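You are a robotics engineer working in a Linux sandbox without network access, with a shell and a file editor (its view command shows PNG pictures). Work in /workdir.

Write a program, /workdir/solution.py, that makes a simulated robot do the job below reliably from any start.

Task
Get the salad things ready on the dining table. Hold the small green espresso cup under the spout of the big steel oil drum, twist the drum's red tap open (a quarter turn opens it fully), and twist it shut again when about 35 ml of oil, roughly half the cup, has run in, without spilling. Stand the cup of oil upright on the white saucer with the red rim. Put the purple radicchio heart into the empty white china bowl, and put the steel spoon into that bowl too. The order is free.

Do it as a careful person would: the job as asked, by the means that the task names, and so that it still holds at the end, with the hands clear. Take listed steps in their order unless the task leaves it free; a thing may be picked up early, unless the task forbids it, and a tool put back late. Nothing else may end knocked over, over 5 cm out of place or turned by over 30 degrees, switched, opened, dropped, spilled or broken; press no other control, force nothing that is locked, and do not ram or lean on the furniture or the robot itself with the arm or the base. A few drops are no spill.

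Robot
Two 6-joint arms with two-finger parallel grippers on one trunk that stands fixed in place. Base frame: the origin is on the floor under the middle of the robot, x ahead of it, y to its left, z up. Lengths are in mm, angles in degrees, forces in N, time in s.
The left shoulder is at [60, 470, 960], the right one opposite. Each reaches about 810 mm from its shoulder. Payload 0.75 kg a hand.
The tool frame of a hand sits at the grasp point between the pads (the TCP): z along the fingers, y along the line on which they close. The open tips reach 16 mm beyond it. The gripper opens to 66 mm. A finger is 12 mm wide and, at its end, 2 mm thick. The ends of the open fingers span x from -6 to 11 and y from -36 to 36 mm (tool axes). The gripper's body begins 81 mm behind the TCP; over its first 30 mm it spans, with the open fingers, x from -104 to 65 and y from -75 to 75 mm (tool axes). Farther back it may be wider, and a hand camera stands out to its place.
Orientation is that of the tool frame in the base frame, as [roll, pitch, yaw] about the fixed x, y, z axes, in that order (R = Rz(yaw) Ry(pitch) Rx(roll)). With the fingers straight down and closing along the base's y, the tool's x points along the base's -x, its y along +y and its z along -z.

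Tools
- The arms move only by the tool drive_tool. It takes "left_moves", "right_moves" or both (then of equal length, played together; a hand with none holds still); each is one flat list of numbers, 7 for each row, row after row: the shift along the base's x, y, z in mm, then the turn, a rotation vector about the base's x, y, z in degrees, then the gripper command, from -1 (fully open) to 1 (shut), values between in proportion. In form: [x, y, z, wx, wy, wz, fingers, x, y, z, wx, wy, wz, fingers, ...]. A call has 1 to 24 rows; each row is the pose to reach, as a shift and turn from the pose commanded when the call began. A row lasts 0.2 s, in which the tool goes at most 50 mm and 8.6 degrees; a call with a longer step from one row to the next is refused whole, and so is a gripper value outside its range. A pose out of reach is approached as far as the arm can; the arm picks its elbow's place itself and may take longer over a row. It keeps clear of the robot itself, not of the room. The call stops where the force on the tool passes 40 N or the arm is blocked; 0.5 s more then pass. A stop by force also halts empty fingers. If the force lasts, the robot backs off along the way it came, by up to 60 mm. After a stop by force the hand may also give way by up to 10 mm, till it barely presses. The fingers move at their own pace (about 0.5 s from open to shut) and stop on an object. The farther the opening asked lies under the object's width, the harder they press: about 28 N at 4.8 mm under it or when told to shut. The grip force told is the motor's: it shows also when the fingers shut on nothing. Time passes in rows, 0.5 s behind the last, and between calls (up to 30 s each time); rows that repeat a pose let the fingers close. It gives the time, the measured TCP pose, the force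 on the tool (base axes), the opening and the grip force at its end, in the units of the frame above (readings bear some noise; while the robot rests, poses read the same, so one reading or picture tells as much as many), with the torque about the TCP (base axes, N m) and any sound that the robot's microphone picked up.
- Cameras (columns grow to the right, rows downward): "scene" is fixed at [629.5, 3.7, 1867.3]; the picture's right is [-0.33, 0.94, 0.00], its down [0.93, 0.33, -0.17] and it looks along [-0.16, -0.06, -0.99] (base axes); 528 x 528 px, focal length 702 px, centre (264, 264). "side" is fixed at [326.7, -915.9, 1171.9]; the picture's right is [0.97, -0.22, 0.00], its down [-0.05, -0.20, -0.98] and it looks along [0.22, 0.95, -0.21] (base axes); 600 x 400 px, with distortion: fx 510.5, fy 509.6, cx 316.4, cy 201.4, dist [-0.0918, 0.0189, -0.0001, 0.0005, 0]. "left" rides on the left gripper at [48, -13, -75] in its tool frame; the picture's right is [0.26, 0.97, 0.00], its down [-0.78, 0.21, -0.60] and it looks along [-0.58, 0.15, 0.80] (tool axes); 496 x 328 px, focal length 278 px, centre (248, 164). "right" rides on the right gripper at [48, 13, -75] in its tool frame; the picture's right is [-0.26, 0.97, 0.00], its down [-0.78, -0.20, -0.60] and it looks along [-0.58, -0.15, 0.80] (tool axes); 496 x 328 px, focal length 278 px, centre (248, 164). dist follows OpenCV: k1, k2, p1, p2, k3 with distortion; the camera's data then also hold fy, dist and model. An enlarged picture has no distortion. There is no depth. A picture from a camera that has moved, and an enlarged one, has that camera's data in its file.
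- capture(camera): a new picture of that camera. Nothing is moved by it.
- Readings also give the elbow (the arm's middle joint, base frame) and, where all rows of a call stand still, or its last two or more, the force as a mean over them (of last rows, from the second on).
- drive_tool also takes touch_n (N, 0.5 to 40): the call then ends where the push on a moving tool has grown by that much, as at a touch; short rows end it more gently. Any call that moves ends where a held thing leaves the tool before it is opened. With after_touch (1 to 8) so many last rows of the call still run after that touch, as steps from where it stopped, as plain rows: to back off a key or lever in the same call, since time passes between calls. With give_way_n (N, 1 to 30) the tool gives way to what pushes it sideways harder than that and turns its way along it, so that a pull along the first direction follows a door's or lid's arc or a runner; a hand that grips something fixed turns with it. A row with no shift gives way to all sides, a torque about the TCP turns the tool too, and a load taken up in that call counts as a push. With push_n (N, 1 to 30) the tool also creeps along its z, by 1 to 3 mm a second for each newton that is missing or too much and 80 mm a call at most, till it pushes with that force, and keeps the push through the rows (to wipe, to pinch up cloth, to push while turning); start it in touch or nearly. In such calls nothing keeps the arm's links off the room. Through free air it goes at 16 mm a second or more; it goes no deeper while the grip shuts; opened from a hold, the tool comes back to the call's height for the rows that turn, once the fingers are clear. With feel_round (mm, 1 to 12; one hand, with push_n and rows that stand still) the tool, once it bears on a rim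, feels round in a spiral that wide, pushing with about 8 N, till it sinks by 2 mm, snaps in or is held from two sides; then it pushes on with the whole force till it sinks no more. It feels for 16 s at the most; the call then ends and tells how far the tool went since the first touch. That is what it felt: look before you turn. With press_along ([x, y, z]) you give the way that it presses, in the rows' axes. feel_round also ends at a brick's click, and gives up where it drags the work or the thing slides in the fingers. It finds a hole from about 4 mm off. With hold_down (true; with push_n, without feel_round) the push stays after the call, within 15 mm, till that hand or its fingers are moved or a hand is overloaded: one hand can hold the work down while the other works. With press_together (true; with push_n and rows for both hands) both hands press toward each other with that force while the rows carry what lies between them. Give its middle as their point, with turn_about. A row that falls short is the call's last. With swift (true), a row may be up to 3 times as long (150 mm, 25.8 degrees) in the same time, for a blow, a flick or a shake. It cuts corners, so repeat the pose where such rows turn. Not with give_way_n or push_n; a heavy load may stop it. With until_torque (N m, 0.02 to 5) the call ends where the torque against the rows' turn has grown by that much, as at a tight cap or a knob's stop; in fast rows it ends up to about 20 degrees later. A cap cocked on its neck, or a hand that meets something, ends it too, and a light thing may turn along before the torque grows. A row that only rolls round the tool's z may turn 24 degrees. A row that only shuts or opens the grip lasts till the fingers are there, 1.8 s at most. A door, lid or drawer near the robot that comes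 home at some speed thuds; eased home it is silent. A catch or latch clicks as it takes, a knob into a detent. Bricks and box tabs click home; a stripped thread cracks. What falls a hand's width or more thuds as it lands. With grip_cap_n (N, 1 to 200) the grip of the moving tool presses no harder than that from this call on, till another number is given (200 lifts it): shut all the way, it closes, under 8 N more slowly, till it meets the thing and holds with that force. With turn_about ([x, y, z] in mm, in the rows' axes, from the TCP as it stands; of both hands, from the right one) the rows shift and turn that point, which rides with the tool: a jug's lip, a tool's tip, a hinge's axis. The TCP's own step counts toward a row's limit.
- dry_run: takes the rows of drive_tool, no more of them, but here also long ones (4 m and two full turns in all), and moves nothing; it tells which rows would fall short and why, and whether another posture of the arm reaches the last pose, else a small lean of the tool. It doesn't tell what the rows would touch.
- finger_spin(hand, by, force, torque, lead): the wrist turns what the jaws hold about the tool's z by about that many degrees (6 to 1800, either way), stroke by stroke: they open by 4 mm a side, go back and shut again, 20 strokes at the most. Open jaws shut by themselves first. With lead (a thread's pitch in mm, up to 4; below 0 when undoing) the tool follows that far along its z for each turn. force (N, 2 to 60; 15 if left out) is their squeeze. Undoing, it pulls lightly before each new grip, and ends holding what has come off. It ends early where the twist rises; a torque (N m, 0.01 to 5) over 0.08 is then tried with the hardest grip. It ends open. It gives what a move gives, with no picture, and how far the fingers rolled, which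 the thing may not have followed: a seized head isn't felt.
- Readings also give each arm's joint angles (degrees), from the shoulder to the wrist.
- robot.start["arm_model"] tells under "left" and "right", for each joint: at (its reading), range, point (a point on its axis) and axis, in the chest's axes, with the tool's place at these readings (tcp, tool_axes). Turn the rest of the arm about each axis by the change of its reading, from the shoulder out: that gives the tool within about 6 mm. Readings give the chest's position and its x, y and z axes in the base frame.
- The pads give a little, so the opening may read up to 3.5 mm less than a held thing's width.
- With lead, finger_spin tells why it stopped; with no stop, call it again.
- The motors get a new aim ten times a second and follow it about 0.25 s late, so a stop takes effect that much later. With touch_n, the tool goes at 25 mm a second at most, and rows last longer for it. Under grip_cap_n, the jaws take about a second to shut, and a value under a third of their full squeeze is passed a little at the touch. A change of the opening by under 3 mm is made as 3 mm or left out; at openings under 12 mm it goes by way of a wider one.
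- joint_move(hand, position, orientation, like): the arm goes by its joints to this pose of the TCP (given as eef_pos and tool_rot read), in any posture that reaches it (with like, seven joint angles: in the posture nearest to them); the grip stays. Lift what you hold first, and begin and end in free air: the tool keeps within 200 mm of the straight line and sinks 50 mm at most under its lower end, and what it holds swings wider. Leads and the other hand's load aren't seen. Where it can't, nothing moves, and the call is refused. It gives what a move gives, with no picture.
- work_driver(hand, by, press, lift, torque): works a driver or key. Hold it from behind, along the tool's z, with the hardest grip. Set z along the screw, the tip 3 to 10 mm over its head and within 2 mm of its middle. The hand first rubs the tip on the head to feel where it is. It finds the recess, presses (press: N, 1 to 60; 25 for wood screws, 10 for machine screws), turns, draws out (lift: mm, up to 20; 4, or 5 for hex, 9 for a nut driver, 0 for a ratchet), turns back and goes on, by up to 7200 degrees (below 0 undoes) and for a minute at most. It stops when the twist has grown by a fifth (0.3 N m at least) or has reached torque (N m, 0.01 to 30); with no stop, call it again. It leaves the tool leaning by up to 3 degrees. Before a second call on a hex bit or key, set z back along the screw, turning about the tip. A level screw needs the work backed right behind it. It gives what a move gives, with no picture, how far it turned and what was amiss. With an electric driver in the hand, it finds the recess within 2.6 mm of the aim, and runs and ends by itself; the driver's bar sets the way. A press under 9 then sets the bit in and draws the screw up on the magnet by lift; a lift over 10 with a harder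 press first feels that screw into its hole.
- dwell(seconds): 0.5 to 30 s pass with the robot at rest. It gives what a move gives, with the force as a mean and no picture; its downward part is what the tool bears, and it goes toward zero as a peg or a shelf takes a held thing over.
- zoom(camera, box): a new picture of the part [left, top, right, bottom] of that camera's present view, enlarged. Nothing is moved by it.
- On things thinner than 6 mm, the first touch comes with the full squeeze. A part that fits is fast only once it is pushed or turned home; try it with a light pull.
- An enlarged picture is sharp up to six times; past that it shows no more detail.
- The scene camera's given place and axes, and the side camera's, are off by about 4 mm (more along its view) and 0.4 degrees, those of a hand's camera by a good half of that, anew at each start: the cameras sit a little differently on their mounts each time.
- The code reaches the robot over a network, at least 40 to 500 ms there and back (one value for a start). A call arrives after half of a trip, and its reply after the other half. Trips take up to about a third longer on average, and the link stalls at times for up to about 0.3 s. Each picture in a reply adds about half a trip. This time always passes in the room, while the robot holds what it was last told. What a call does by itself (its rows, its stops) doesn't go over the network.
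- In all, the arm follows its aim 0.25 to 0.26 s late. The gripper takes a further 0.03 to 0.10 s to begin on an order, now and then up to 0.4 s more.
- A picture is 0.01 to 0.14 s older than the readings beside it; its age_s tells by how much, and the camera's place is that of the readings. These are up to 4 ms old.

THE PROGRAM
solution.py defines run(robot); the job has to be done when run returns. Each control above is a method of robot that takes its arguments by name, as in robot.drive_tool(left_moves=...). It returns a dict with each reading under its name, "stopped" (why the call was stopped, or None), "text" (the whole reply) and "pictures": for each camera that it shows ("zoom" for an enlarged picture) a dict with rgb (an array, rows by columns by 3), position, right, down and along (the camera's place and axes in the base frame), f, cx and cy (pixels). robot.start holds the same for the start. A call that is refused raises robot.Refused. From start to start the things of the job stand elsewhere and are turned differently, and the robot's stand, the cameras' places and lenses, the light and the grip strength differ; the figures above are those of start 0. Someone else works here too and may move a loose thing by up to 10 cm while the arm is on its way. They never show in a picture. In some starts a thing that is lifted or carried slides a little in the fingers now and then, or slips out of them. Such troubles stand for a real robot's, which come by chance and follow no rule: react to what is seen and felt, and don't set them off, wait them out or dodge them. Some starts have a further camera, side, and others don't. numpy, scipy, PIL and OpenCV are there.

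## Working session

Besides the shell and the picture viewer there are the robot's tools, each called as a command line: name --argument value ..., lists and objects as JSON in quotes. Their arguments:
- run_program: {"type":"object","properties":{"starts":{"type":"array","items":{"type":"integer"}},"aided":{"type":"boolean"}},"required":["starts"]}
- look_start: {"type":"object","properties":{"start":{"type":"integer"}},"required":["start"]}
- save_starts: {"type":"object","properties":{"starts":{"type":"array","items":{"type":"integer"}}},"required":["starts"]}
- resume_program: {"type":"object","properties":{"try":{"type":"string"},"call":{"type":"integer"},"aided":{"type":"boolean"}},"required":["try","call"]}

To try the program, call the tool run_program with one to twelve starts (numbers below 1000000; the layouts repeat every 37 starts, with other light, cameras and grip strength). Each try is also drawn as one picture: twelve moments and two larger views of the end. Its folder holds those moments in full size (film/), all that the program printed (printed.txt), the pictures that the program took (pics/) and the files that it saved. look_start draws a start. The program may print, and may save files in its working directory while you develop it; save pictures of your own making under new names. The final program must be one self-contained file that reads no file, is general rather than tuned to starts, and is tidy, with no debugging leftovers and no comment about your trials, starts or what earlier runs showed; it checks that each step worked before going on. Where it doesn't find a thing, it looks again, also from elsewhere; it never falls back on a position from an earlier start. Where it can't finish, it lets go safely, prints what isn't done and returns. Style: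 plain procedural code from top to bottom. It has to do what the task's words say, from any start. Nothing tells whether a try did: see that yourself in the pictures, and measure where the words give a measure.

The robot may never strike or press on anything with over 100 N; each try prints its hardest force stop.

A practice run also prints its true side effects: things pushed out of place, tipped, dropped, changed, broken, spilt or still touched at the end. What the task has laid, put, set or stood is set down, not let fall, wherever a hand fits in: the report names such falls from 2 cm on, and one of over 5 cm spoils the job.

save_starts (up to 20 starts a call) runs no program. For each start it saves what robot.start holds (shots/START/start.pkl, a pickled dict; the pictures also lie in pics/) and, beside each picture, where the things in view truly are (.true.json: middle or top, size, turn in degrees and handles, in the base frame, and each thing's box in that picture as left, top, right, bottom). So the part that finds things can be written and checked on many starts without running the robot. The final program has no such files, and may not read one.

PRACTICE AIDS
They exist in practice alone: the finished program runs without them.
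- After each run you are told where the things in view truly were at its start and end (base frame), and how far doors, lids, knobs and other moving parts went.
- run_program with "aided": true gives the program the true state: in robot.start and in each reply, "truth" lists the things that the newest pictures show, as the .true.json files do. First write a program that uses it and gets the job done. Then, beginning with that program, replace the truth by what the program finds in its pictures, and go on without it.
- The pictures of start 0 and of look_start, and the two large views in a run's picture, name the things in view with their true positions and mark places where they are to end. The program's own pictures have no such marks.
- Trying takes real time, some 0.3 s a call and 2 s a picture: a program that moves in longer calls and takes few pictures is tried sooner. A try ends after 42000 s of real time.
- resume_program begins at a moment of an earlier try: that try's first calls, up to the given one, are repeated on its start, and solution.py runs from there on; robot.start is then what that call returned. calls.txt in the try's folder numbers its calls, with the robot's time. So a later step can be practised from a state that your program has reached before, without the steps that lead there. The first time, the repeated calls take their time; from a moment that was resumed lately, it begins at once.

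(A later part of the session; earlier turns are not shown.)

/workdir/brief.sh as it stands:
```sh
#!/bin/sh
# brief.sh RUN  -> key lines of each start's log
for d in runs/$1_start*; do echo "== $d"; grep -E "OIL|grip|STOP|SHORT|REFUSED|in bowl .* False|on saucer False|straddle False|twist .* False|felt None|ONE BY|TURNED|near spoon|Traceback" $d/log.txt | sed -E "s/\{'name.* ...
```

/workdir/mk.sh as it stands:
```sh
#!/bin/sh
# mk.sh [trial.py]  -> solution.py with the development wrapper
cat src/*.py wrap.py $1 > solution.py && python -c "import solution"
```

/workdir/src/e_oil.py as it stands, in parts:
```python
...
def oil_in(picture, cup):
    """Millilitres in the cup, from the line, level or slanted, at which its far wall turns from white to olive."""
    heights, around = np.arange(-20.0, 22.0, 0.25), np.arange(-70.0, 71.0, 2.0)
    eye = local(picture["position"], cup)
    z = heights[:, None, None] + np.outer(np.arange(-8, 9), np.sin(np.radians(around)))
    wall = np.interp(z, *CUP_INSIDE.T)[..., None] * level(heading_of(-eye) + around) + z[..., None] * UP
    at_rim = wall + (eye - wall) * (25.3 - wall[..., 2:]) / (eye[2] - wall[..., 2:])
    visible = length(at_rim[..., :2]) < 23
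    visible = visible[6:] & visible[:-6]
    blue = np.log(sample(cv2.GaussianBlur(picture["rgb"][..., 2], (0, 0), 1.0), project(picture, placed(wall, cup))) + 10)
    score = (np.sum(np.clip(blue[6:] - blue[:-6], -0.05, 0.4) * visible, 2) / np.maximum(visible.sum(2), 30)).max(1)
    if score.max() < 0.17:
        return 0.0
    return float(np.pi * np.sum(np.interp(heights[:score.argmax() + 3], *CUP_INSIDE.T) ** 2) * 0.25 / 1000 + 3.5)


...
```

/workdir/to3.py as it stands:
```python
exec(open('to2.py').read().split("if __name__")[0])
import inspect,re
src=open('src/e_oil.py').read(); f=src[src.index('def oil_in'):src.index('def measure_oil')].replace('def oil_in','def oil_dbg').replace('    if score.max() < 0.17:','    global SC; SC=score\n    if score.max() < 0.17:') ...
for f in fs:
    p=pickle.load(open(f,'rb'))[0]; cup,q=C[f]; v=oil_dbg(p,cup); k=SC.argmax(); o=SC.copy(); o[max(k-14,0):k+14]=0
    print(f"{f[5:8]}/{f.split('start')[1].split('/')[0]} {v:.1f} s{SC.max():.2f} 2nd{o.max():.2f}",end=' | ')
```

```bash
cd /workdir && sed -i 's/np.sum(np.clip(blue\[6:\] - blue\[:-6\], -0.05, 0.4) \* visible, 2)/np.sum(np.tanh(2.5 * (blue[6:] - blue[:-6])).clip(-0.2) * visible, 2)/; s/score.max() < 0.17/score.max() < 0.48/' src/e_oil.py && sed -i 's/< 0.17/< 0.48/g' to3.py && python to3.py
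```

```text
024/0 12.6 s0.90 2nd0.38 | 024/0 25.5 s0.88 2nd0.38 | 024/0 34.3 s0.72 2nd0.46 | 024/14 9.9 s0.94 2nd0.33 | 024/14 24.7 s0.88 2nd0.34 | 024/14 34.3 s0.79 2nd0.37 | 026/10 0.0 s0.38 2nd0.31 | 026/10 6.1 s0.94 2nd0.20 | 026/10 20.7 s0.93 2nd0.44 | 026/10 21.1 s0.91 2nd0.38 | 026/15 11.2 s0.94 2nd0.39 | 026/15 25.1 s0.90 2nd0.40 | 026/15 34.7 s0.88 2nd0.35 | 026/26 9.9 s0.94 2nd0.35 | 026/26 23.5 s0.92 2nd0.35 | 026/26 33.4 s0.90 2nd0.39 | 026/3 12.6 s0.92 2nd0.32 | 026/3 29.2 s0.88 2nd0.42 | 026/3 35.6 s0.89 2nd0.44 | 030/10 9.0 s0.95 2nd0.34 | 030/10 23.9 s0.93 2nd0.35 | 030/10 34.7 s0.82 2nd0.48 | 030/26 10.6 s0.94 2nd0.36 | 030/26 24.3 s0.91 2nd0.34 | 030/26 32.6 s0.91 2nd0.44 | 031/37 11.5 s0.94 2nd0.34 | 031/37 25.9 s0.88 2nd0.43 | 031/37 33.0 s0.79 2nd0.43 | 031/38 14.4 s0.89 2nd0.32 | 031/38 27.5 s0.84 2nd0.36 | 031/38 48.5 s0.63 2nd0.46 | 031/46 10.9 s0.92 2nd0.34 | 031/46 24.3 s0.88 2nd0.38 | 031/46 31.7 s0.87 2nd0.46 | 031/49 12.6 s0.91 2nd0.36 | 031/49 26.7 s0.88 2nd0.40 | 031/49 32.1 s0.86 2nd0.41 | 031/56 12.2 s0.92 2nd0.41 | 031/56 24.7 s0.86 2nd0.31 | 031/56 33.0 s0.80 2nd0.43 | 
```

```bash
cd /workdir && sed -i 's/score.max() < 0.48/score.max() < 0.5/' src/e_oil.py && for r in 031_start63 026_start26 026_start10; do echo == $r; grep -E -B4 "grip radicchio" runs/$r/log.txt | grep -vE "^--" | cut -c1-150; grep "top radicchio" runs/$r/log.txt | cut -c1-110; done
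```

```text
== 031_start63
[49 81s] near radicchio [677.8 -37.9 818.3 127.2   0.    0. ] q1.00 true [673. -61. 816. -59.   0.] err [ 4.8 23.1  2.3]
[50 83s]   r 6 at [649.9 -40.5 835.1] [ 7. 35. 40.] err [-1.9 -1.3 -2.9] rot 0.5 gap 65.8 q [ 44.  68.  35. 130. -40. -75.] F [-22. -22.   6.] sag [1.
[51 83s] near radicchio [677.6 -40.1 821.5 127.3   0.    0. ] q1.05 true [673. -61. 816. -59.   0.] err [ 4.6 20.9  5.5]
[52 84s]   r 4 at [655.1 -39.8 828.8] [ 7. 35. 40.] err [-1.   0.7 -4.5] rot 0.5 gap 65.8 q [ 43.  70.  31. 132. -40. -77.] F [-23. -23.   6.] sag [1.
[53 88s] grip radicchio False 42.0 bias [ 3.6 -1.3 -4.4]
[63 112s] near radicchio [681.3 -61.6 816.  140.3  -0.   -0. ] q0.98 true [679. -63. 816. -48.   0.] err [2.3 1.4 0. ]
[64 114s]   r 5 at [655.6 -64.1 834.5] [12. 36. 37.] err [-0.6  0.8 -0.9] rot 0.3 gap 66.1 q [ 40.  62.  48. -50.  30. 101.] F [-11.  -8.   5.] sag [1
[65 114s] near radicchio [680.7 -60.1 815.3 140.2  -0.   -0. ] q1.00 true [679. -63. 816. -48.   0.] err [ 1.7  2.9 -0.7]
[66 116s]   r 7 at [677.9 -60.2 822.7] [12. 36. 37.] err [0.3 0.5 1.1] rot 0.3 gap 65.8 q [ 39.  70.  33. -42.  34.  92.] F [-23. -21.   7.] sag [1.7 
[67 119s] grip radicchio True 55.7 bias [ 5.5 10.1 -1.8]
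[10 4s] top radicchio [669.2 -68.2 816.  128. ] q0.95 true [673. -61. 816. -59.   0.] err [-3.8 -7.2 -0. ]
[45 67s] top radicchio [669.1 -68.2 816.  127.5] q0.95 true [673. -61. 816. -59.   0.] err [-3.9 -7.2 -0. ]
[59 101s] top radicchio [675.  -70.1 816.  140.7] q0.95 true [679. -63. 816. -48.   0.] err [-4.  -7.1  0. ]
== 026_start26
[45 87s] near radicchio [679.2 -38.  816.3 125.3   0.    0. ] q1.00 true [673. -61. 816. -59.   0.] err [ 6.2 23.   0.3]
[46 90s]   r 5 at [651.4 -39.  831.6] [ 7. 34. 40.] err [-1.2  0.4 -4.2] rot 0.2 gap 66.0 q [ 44.  68.  36. 128. -38. -72.] F [-22. -22.   6.] sag [1.
[47 90s] near radicchio [678.7 -40.4 819.3 125.4   0.   -0. ] q0.98 true [673. -61. 816. -59.   0.] err [ 5.7 20.6  3.3]
[48 92s]   r 4 at [656.3 -40.3 829. ] [ 7. 34. 40.] err [-0.7 -0.9 -1.3] rot 0.2 gap 66.0 q [ 43.  70.  33. 129. -39. -74.] F [-22. -23.   6.] sag [1.
[49 95s] grip radicchio True 47.9 bias [-8.  25.1  7. ]
[63 128s] near radicchio [678.5 -60.1 814.6 132.7  -0.   -0. ] q0.98 true [673. -61. 816. -52.   0.] err [ 5.5  0.9 -1.4]
[64 131s]   r 5 at [652.3 -62.2 831. ] [10. 36. 40.] err [-0.8  0.2 -3.5] rot 0.3 gap 65.7 q [ 41.  62.  47. -52.  32. 107.] F [-20. -20.   5.] sag [1
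[65 131s] near radicchio [676.2 -58.7 813.4 133.   -0.   -0. ] q1.00 true [673. -61. 816. -52.   0.] err [ 3.2  2.3 -2.6]
[66 134s]   r 7 at [673.8 -57.  823.7] [10. 35. 40.] err [0.6 2.2 3.8] rot 0.8 gap 65.7 q [ 40.  70.  34. -46.  35.  99.] F [-22. -21.   9.] sag [1.6 
[67 137s] grip radicchio True 55.4 bias [ 8.1  7.9 -1.4]
[10 4s] top radicchio [669.4 -65.5 816.  125.5] q0.97 true [673. -61. 816. -59.   0.] err [-3.6 -4.5  0. ]
[41 70s] top radicchio [669.4 -65.5 816.  125.4] q0.97 true [673. -61. 816. -59.   0.] err [-3.6 -4.5  0. ]
[59 114s] top radicchio [669.2 -65.8 816.  132.8] q0.97 true [673. -61. 816. -52.   0.] err [-3.8 -4.8  0. ]
== 026_start10
[87 172s] near radicchio [656.5  38.8 808.9  40.    0.   -0. ] q1.02 true [ 657.   39.  816. -146.    0.] err [-0.5 -0.2 -7.1]
[88 173s]   r 4 at [627.2  10.1 828. ] [ 39.  23. -37.] err [ 0.2 -2.1 -2.9] rot 0.5 gap 66.0 q [ 41.  63.  55.  14.  -5. -51.] F [-22. -11.   8.] sag
[89 173s] near radicchio [658.   40.8 809.3  40.3   0.   -0. ] q1.00 true [ 657.   39.  816. -146.    0.] err [ 1.   1.8 -6.7]
[90 175s]   r 7 at [638.5  22.8 822.8] [ 40.  23. -37.] err [-5.5 -5.8 -1.3] rot 0.3 gap 66.0 q [ 41.  68.  46.  27.  -1. -64.] F [-20.  -0.  13.] sag
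[91 178s] grip radicchio True 47.1 bias [-15.5  -5.2  -7.2]
[105 205s] near radicchio [657.4  36.2 809.2  73.1   0.    0. ] q1.00 true [ 659.   36.  816. -113.    0.] err [-1.6  0.2 -6.8]
[106 207s]   r 4 at [627.4   8.9 828.1] [ 39.  23. -36.] err [-0.3 -0.9 -3.1] rot 0.5 gap 66.0 q [ 40.  62.  55.  14.  -5. -50.] F [-22. -11.   9.] sa
[107 207s] near radicchio [659.2  39.2 809.7  73.4   0.    0. ] q1.00 true [ 658.   36.  816. -113.    0.] err [ 1.2  3.2 -6.3]
[108 209s]   r 7 at [641.2  29.  822.4] [ 41.  23. -36.] err [-3.7  1.9 -2.1] rot 1.0 gap 66.0 q [ 41.  70.  41.  16.   2. -52.] F [-26.  -6.  12.] sa
[109 212s] grip radicchio True 52.8 bias [-13.    1.1  -8.4]
[10 4s] top radicchio [666.5  34.8 816.   52.7] q1.00 true [ 658.   35.  816. -135.    0.] err [ 8.5 -0.2  0. 
[83 158s] top radicchio [666.2  38.  816.   39.9] q1.00 true [ 657.   39.  816. -146.    0.] err [ 9.2 -1.   0
[101 194s] top radicchio [667.7  35.8 816.   72.8] q1.00 true [ 659.   36.  816. -113.    0.] err [ 8.7 -0.2  
```

```bash
cd /workdir
./mk.sh
```

```text
(no output)
```

run_program --starts '[38,63,39,41,42,43]' --aided true

```text
start 38: the program ran to its end; ended at 446 s after 218 calls; force stops 0; side effects: none; picture: runs/033_start38/film.png
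truly, at the start (base frame, mm): espresso cup middle [460.0, 134.0, 816.0], turned 135.0 degrees; saucer middle [354.0, 48.0, 797.0], turned 89.0 degrees; radicchio heart middle [658.0, -35.0, 816.0], turned 135.0 degrees; china bowl middle [700.0, -219.0, 829.0], turned 135.0 degrees; spoon middle [515.0, -81.0, 799.0], turned -72.0 degrees; oil tap middle [592.0, 54.0, 904.0], turned to 0.0 degrees (shut 0.0, open 90.0)
truly, at the end (base frame, mm): espresso cup middle [353.0, 53.0, 824.0], turned 120.0 degrees; saucer middle [354.0, 48.0, 797.0], turned 89.0 degrees; radicchio heart middle [691.0, -247.0, 827.0], turned 119.0 degrees; china bowl middle [700.0, -219.0, 829.0], turned 135.0 degrees; spoon middle [729.0, -182.0, 846.0], turned -142.0 degrees; oil drum middle [718.0, 182.0, 1032.0], turned -44.0 degrees
truly, parts that move: oil tap turns from 0 (shut) to 90 (open) degrees: 0 at the start, 0 to 1.2 on the way, -0 at the end

start 63: the program ran to its end; ended at 600 s after 325 calls; force stops 1, the hardest at 40 N; side effects: none; picture: runs/033_start63/film.png
truly, at the start (base frame, mm): espresso cup middle [517.0, 118.0, 816.0], turned -31.0 degrees; saucer middle [453.0, 28.0, 797.0], turned 135.0 degrees; radicchio heart middle [673.0, -61.0, 816.0], turned -149.0 degrees; china bowl middle [771.0, -219.0, 829.0], turned 135.0 degrees; spoon middle [569.0, -17.0, 799.0], turned 54.0 degrees
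truly, at the end (base frame, mm): espresso cup middle [450.0, 16.0, 824.0], turned -97.0 degrees; saucer middle [453.0, 28.0, 797.0], turned 135.0 degrees; radicchio heart middle [772.0, -189.0, 830.0], turned -97.0 degrees; china bowl middle [769.0, -225.0, 829.0], turned 132.0 degrees; spoon middle [759.0, -264.0, 844.0], turned 88.0 degrees
truly, parts that move: oil tap turns from 0 (shut) to 90 (open) degrees: 0 at the start, 0 to 0 on the way, -0 at the end
Not done: the cup is not half full of oil (about 0 ml ran in).

start 39: the program ran to its end; ended at 355 s after 189 calls; force stops 0; side effects: none; picture: runs/033_start39/film.png
truly, at the start (base frame, mm): espresso cup middle [467.0, 96.0, 816.0], turned 140.0 degrees; saucer middle [381.0, 4.0, 797.0], turned -69.0 degrees; radicchio heart middle [658.0, -35.0, 816.0], turned 135.0 degrees; china bowl middle [700.0, -219.0, 829.0], turned 135.0 degrees; spoon middle [505.0, -98.0, 799.0], turned -158.0 degrees; oil tap middle [592.0, 54.0, 904.0], turned to 0.0 degrees (shut 0.0, open 90.0)
truly, at the end (base frame, mm): espresso cup middle [380.0, 10.0, 824.0], turned 104.0 degrees; saucer middle [381.0, 4.0, 797.0], turned -69.0 degrees; radicchio heart middle [688.0, -253.0, 832.0], turned 144.0 degrees; china bowl middle [698.0, -221.0, 829.0], turned 131.0 degrees; spoon middle [724.0, -184.0, 845.0], turned -122.0 degrees; oil drum middle [718.0, 182.0, 1032.0], turned -44.0 degrees
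truly, parts that move: oil tap turns from 0 (shut) to 90 (open) degrees: 0 at the start, 0 to 0 on the way, 0 at the end

start 41: the program ran to its end; ended at 326 s after 180 calls; force stops 0; side effects: none; picture: runs/033_start41/film.png
truly, at the start (base frame, mm): espresso cup middle [460.0, 134.0, 816.0], turned 135.0 degrees; saucer middle [494.0, 8.0, 797.0], turned -42.0 degrees; radicchio heart middle [658.0, -35.0, 816.0], turned 135.0 degrees; china bowl middle [700.0, -219.0, 829.0], turned 135.0 degrees; spoon middle [530.0, -136.0, 799.0], turned -151.0 degrees; oil tap middle [592.0, 54.0, 904.0], turned to 0.0 degrees (shut 0.0, open 90.0)
truly, at the end (base frame, mm): espresso cup middle [495.0, 15.0, 824.0], turned 98.0 degrees; saucer middle [494.0, 8.0, 797.0], turned -42.0 degrees; radicchio heart middle [733.0, -200.0, 835.0], turned 143.0 degrees; china bowl middle [707.0, -221.0, 829.0], turned 131.0 degrees; spoon middle [730.0, -254.0, 839.0], turned 130.0 degrees; oil drum middle [717.0, 182.0, 1032.0], turned -44.0 degrees
truly, parts that move: oil tap turns from 0 (shut) to 90 (open) degrees: 0 at the start, 0 to 0 on the way, 0 at the end

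start 42: the program ran to its end; ended at 397 s after 226 calls; force stops 1, the hardest at 40 N; side effects: none; picture: runs/033_start42/film.png
truly, at the start (base frame, mm): espresso cup middle [460.0, 134.0, 816.0], turned 135.0 degrees; saucer middle [398.0, -4.0, 797.0], turned 126.0 degrees; radicchio heart middle [658.0, -35.0, 816.0], turned 135.0 degrees; china bowl middle [700.0, -219.0, 829.0], turned 135.0 degrees; spoon middle [526.0, -103.0, 799.0], turned -166.0 degrees; oil tap middle [592.0, 54.0, 904.0], turned to 0.0 degrees (shut 0.0, open 90.0)
truly, at the end (base frame, mm): espresso cup middle [404.0, 5.0, 824.0], turned 96.0 degrees; saucer middle [398.0, -4.0, 797.0], turned 126.0 degrees; radicchio heart middle [691.0, -246.0, 823.0], turned 77.0 degrees; china bowl middle [697.0, -220.0, 829.0], turned 134.0 degrees; spoon middle [741.0, -222.0, 844.0], turned 154.0 degrees; oil drum middle [714.0, 180.0, 1032.0], turned -44.0 degrees
truly, parts that move: oil tap turns from 0 (shut) to 90 (open) degrees: 0 at the start, 0 to 1.1 on the way, -0 at the end

start 43: the program ran to its end; ended at 339 s after 183 calls; force stops 0; side effects: none; picture: runs/033_start43/film.png
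truly, at the start (base frame, mm): espresso cup middle [433.0, 118.0, 816.0], turned 137.0 degrees; saucer middle [339.0, 36.0, 797.0], turned 148.0 degrees; radicchio heart middle [614.0, -59.0, 816.0], turned -40.0 degrees; china bowl middle [700.0, -219.0, 829.0], turned 135.0 degrees; spoon middle [465.0, -72.0, 799.0], turned 30.0 degrees; oil tap middle [592.0, 54.0, 904.0], turned to 0.0 degrees (shut 0.0, open 90.0)
truly, at the end (base frame, mm): espresso cup middle [342.0, 36.0, 824.0], turned 100.0 degrees; saucer middle [339.0, 36.0, 797.0], turned 148.0 degrees; radicchio heart middle [694.0, -205.0, 820.0], turned -36.0 degrees; china bowl middle [694.0, -218.0, 829.0], turned 134.0 degrees; spoon middle [713.0, -274.0, 849.0], turned 146.0 degrees; oil drum middle [715.0, 183.0, 1032.0], turned -45.0 degrees; oil tap middle [589.0, 56.0, 904.0], turned to 0.0 degrees (shut 0.0, open 90.0)
truly, parts that move: oil tap turns from 0 (shut) to 90 (open) degrees: 0 at the start, 0 to 0 on the way, 0 at the end
```

```bash
cd /workdir && ./brief.sh 033 | cut -c1-1500; grep -B1 "cup offset" runs/033_start63/log.txt | grep -v "^--" | cut -c1-130 | head -24
```

```text
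== runs/033_start38
[19 28s] near spoon q0.81 err [-4.2 -9.8 -0.1]; [28 50s] grip spoon True 5.7 bias [  4.2 -11.1   3.3]; [52 104s] grip radicchio True 57.8 bias [ 14.8 -10.1  -3.5]; [77 158s] grip cup True 53.7 bias [-2.2  4.3  3.7]; [86 179s] STOPPED drive_tool stopped in row 2 (left hand): the held thing left the tool;  the commanded pose is; [86 179s] grip cup False 21.3 bias [-2.2  4.3  3.7]; [99 208s] grip cup True 53.2 bias [5.  3.6 5.2]; [111 234s] grip cup True 53.2 bias [5.3 3.5 3.8]; [153 316s] OIL 15.2 elev 46 ; [168 343s] OIL 26.7 elev 47 ; [185 373s] OIL 35.1 elev 46 ; 
== runs/033_start39
[18 23s] near spoon q0.84 err [-0.3  6.  -0. ]; [26 41s] grip spoon True 5.9 bias [-7.3 14.3 -0.3]; [50 91s] grip radicchio True 56.9 bias [-15.6  -1.7  -1.6]; [76 142s] grip cup True 54.6 bias [-15.5  -2.6   6.8]; [88 167s] grip cup True 54.6 bias [-21.8 -10.3   4.3]; [129 244s] OIL 11.9 elev 47 ; [144 269s] OIL 25.5 elev 47 ; [155 289s] OIL 33.0 elev 47 ; 
== runs/033_start41
[18 21s] near spoon q0.88 err [ 4.8  0.  -0. ]; [26 38s] grip spoon True 5.8 bias [14.4 -5.2 -1.8]; [50 86s] grip radicchio True 58.6 bias [-6.5  7.9  1.9]; [74 132s] grip cup True 52.6 bias [ 4.6 -3.  -1.9]; [85 154s] grip cup True 52.6 bias [8.3 4.6 0.2]; [125 225s] OIL 10.6 elev 48 ; [139 249s] OIL 26.7 elev 48 ; [151 269s] OIL 35.1 elev 48 ; 
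== runs/033_start42
[18 20s] near spoon q0.62 err [ 5.6 -7.9 -0. ]; [26 36s] grip spoon True 6.8 bias [ 0.8 -0.6 -0.7]; [50 80s] grip radicchio True 56.5 bias [  6.3 -26.1  -3.5]; [75 124s] grip cup True 49.5 bias [ 22.4 -20.5   9.8]; [87 147s] grip cup True 49.3 bias [  7.7 -27.7   6.3]; [103 175s] STOPPED drive_tool stopped in row 5 (left hand): the force on the tool passed its limit at 40 N (th; [103 175s]   l 25 at [574.3  62.5 893.9] [-38.  26.   2.] err [ 204.1 -352.8 -166. ] rot 41.2 gap 66.0 q [ 38.; [117 204s] grip cup True 52.8 bias [ -9.3 -14.2   4.6]; [131 233s] grip cup True 52.8 bias [-12.  -14.4   1.6]; [172 303s] OIL 11.2 elev 46 ; [185 323s] OIL 23.5 elev 46 ; [197 342s] OIL 33.4 elev 46 ; 
== runs/033_start43
[18 22s] near spoon q0.91 err [11.   1.3  0. ]; [26 38s] grip spoon True 4.5 bias [ 9.2 -0.3 -2. ]; [51 92s] grip radicchio True 60.5 bias [-11.6   7.3  -1.9]; [76 138s] grip cup True 54.1 bias [-5.9 -9.4 -1.6]; [88 162s] grip cup True 54.1 bias [-7.1 -6.4 -3.4]; [128 235s] OIL 10.9 elev 47 ; [140 255s] OIL 23.9 elev 47 ; [152 276s] OIL 34.7 elev 47 ; 
== runs/033_start63
[19 23s] near spoon q0.82 err [ -5.3 -10.2  -0. ]; [28 39s] grip spoon True 1.7 bias [ 5.4  0.4 -4.6]; [54 93s] grip radicchio False 0.0 bias [ 5.4  0.4 -4.6]; [68 123s] STOPPED drive_tool stopped in row 6 (right hand): the held thing left the tool;  the commanded pose i; [68 123s] grip radicchio False 24.6 bias [ 5.4  0.4 -4.6]; [82 152s] grip radicchio False 40.9 bias [ 5.4  0.4 -4.6]; [96 181s] grip radicchio True 52.6 bias [-9.9 19.  -1.2]; [97 184s] STOPPED drive_tool stopped in row 5 (right hand): the held thing left the tool;  the commanded pose i; [97 184s]   r 6 at [668.5 -61.2 869.3] [26. 26. 40.] err [ 1.  -0.1 -5.1] rot 0.3 gap 23.8 q [ 36.  56.  58.  ; [105 196s] in bowl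 radicchio False None ; [115 213s] grip radicchio True 52.9 bias [-6. 26.  2.]; [125 237s] STOPPED drive_tool stopped in row 3 (right hand): the force on the tool passed its limit at 40 N (t; [125 237s]   r 8 at [ 738.2 -189.   876.5] [19. 42. 11.] err [ 28.2  10.1 -68.3] rot 0.3 gap 66.1 q [23. 60. 3; [141 263s] grip cup True 54.6 bias [15.9 36.  -2.9]; [152 284s] grip cup True 54.3 bias [17.5 30.3 -0.9]; [181 333s] grip cup True 53.2 bias [19.  30.8  0.9]; [193 359s] grip cup True 53.2 bias [19.2 27.7  4.9]; [222 409s] grip cup True 54.3 bias [17.7 29.4  0.3]; [235 438s] grip cup True 53.5 bias [17.2 28.9  1.5]; [265 489s] grip cup True 54.6 bias [16.5 29.2  3.6]; [278 515s] grip cup True 53.5 bias [17.6 31.1  3.4]; [307 567s] grip cup True 54.0 bias [17.2 27.8  1.8]; 
[160 296s] top cup [664.1  68.7 819.   -7.4] q0.15 true [672.1  74.5 819.  -51.    1. ] err [-8.  -5.8 -0. ]
[160 296s] cup offset [inf inf]
[202 374s] top cup [663.5  62.6 819.    2.5] q0.19 true [671.2  71.3 820.  -70.    1. ] err [-7.7 -8.7 -1. ]
[202 374s] cup offset [inf inf]
[245 453s] top cup [664.9  65.8 819.    0.3] q0.19 true [672.7  73.8 820.  -78.    2. ] err [-7.8 -8.  -1. ]
[245 453s] cup offset [inf inf]
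[288 531s] top cup [666.   69.6 819.    2.4] q0.15 true [674.3  74.7 820.  -76.    1. ] err [-8.4 -5.1 -1. ]
[288 531s] cup offset [inf inf]
```

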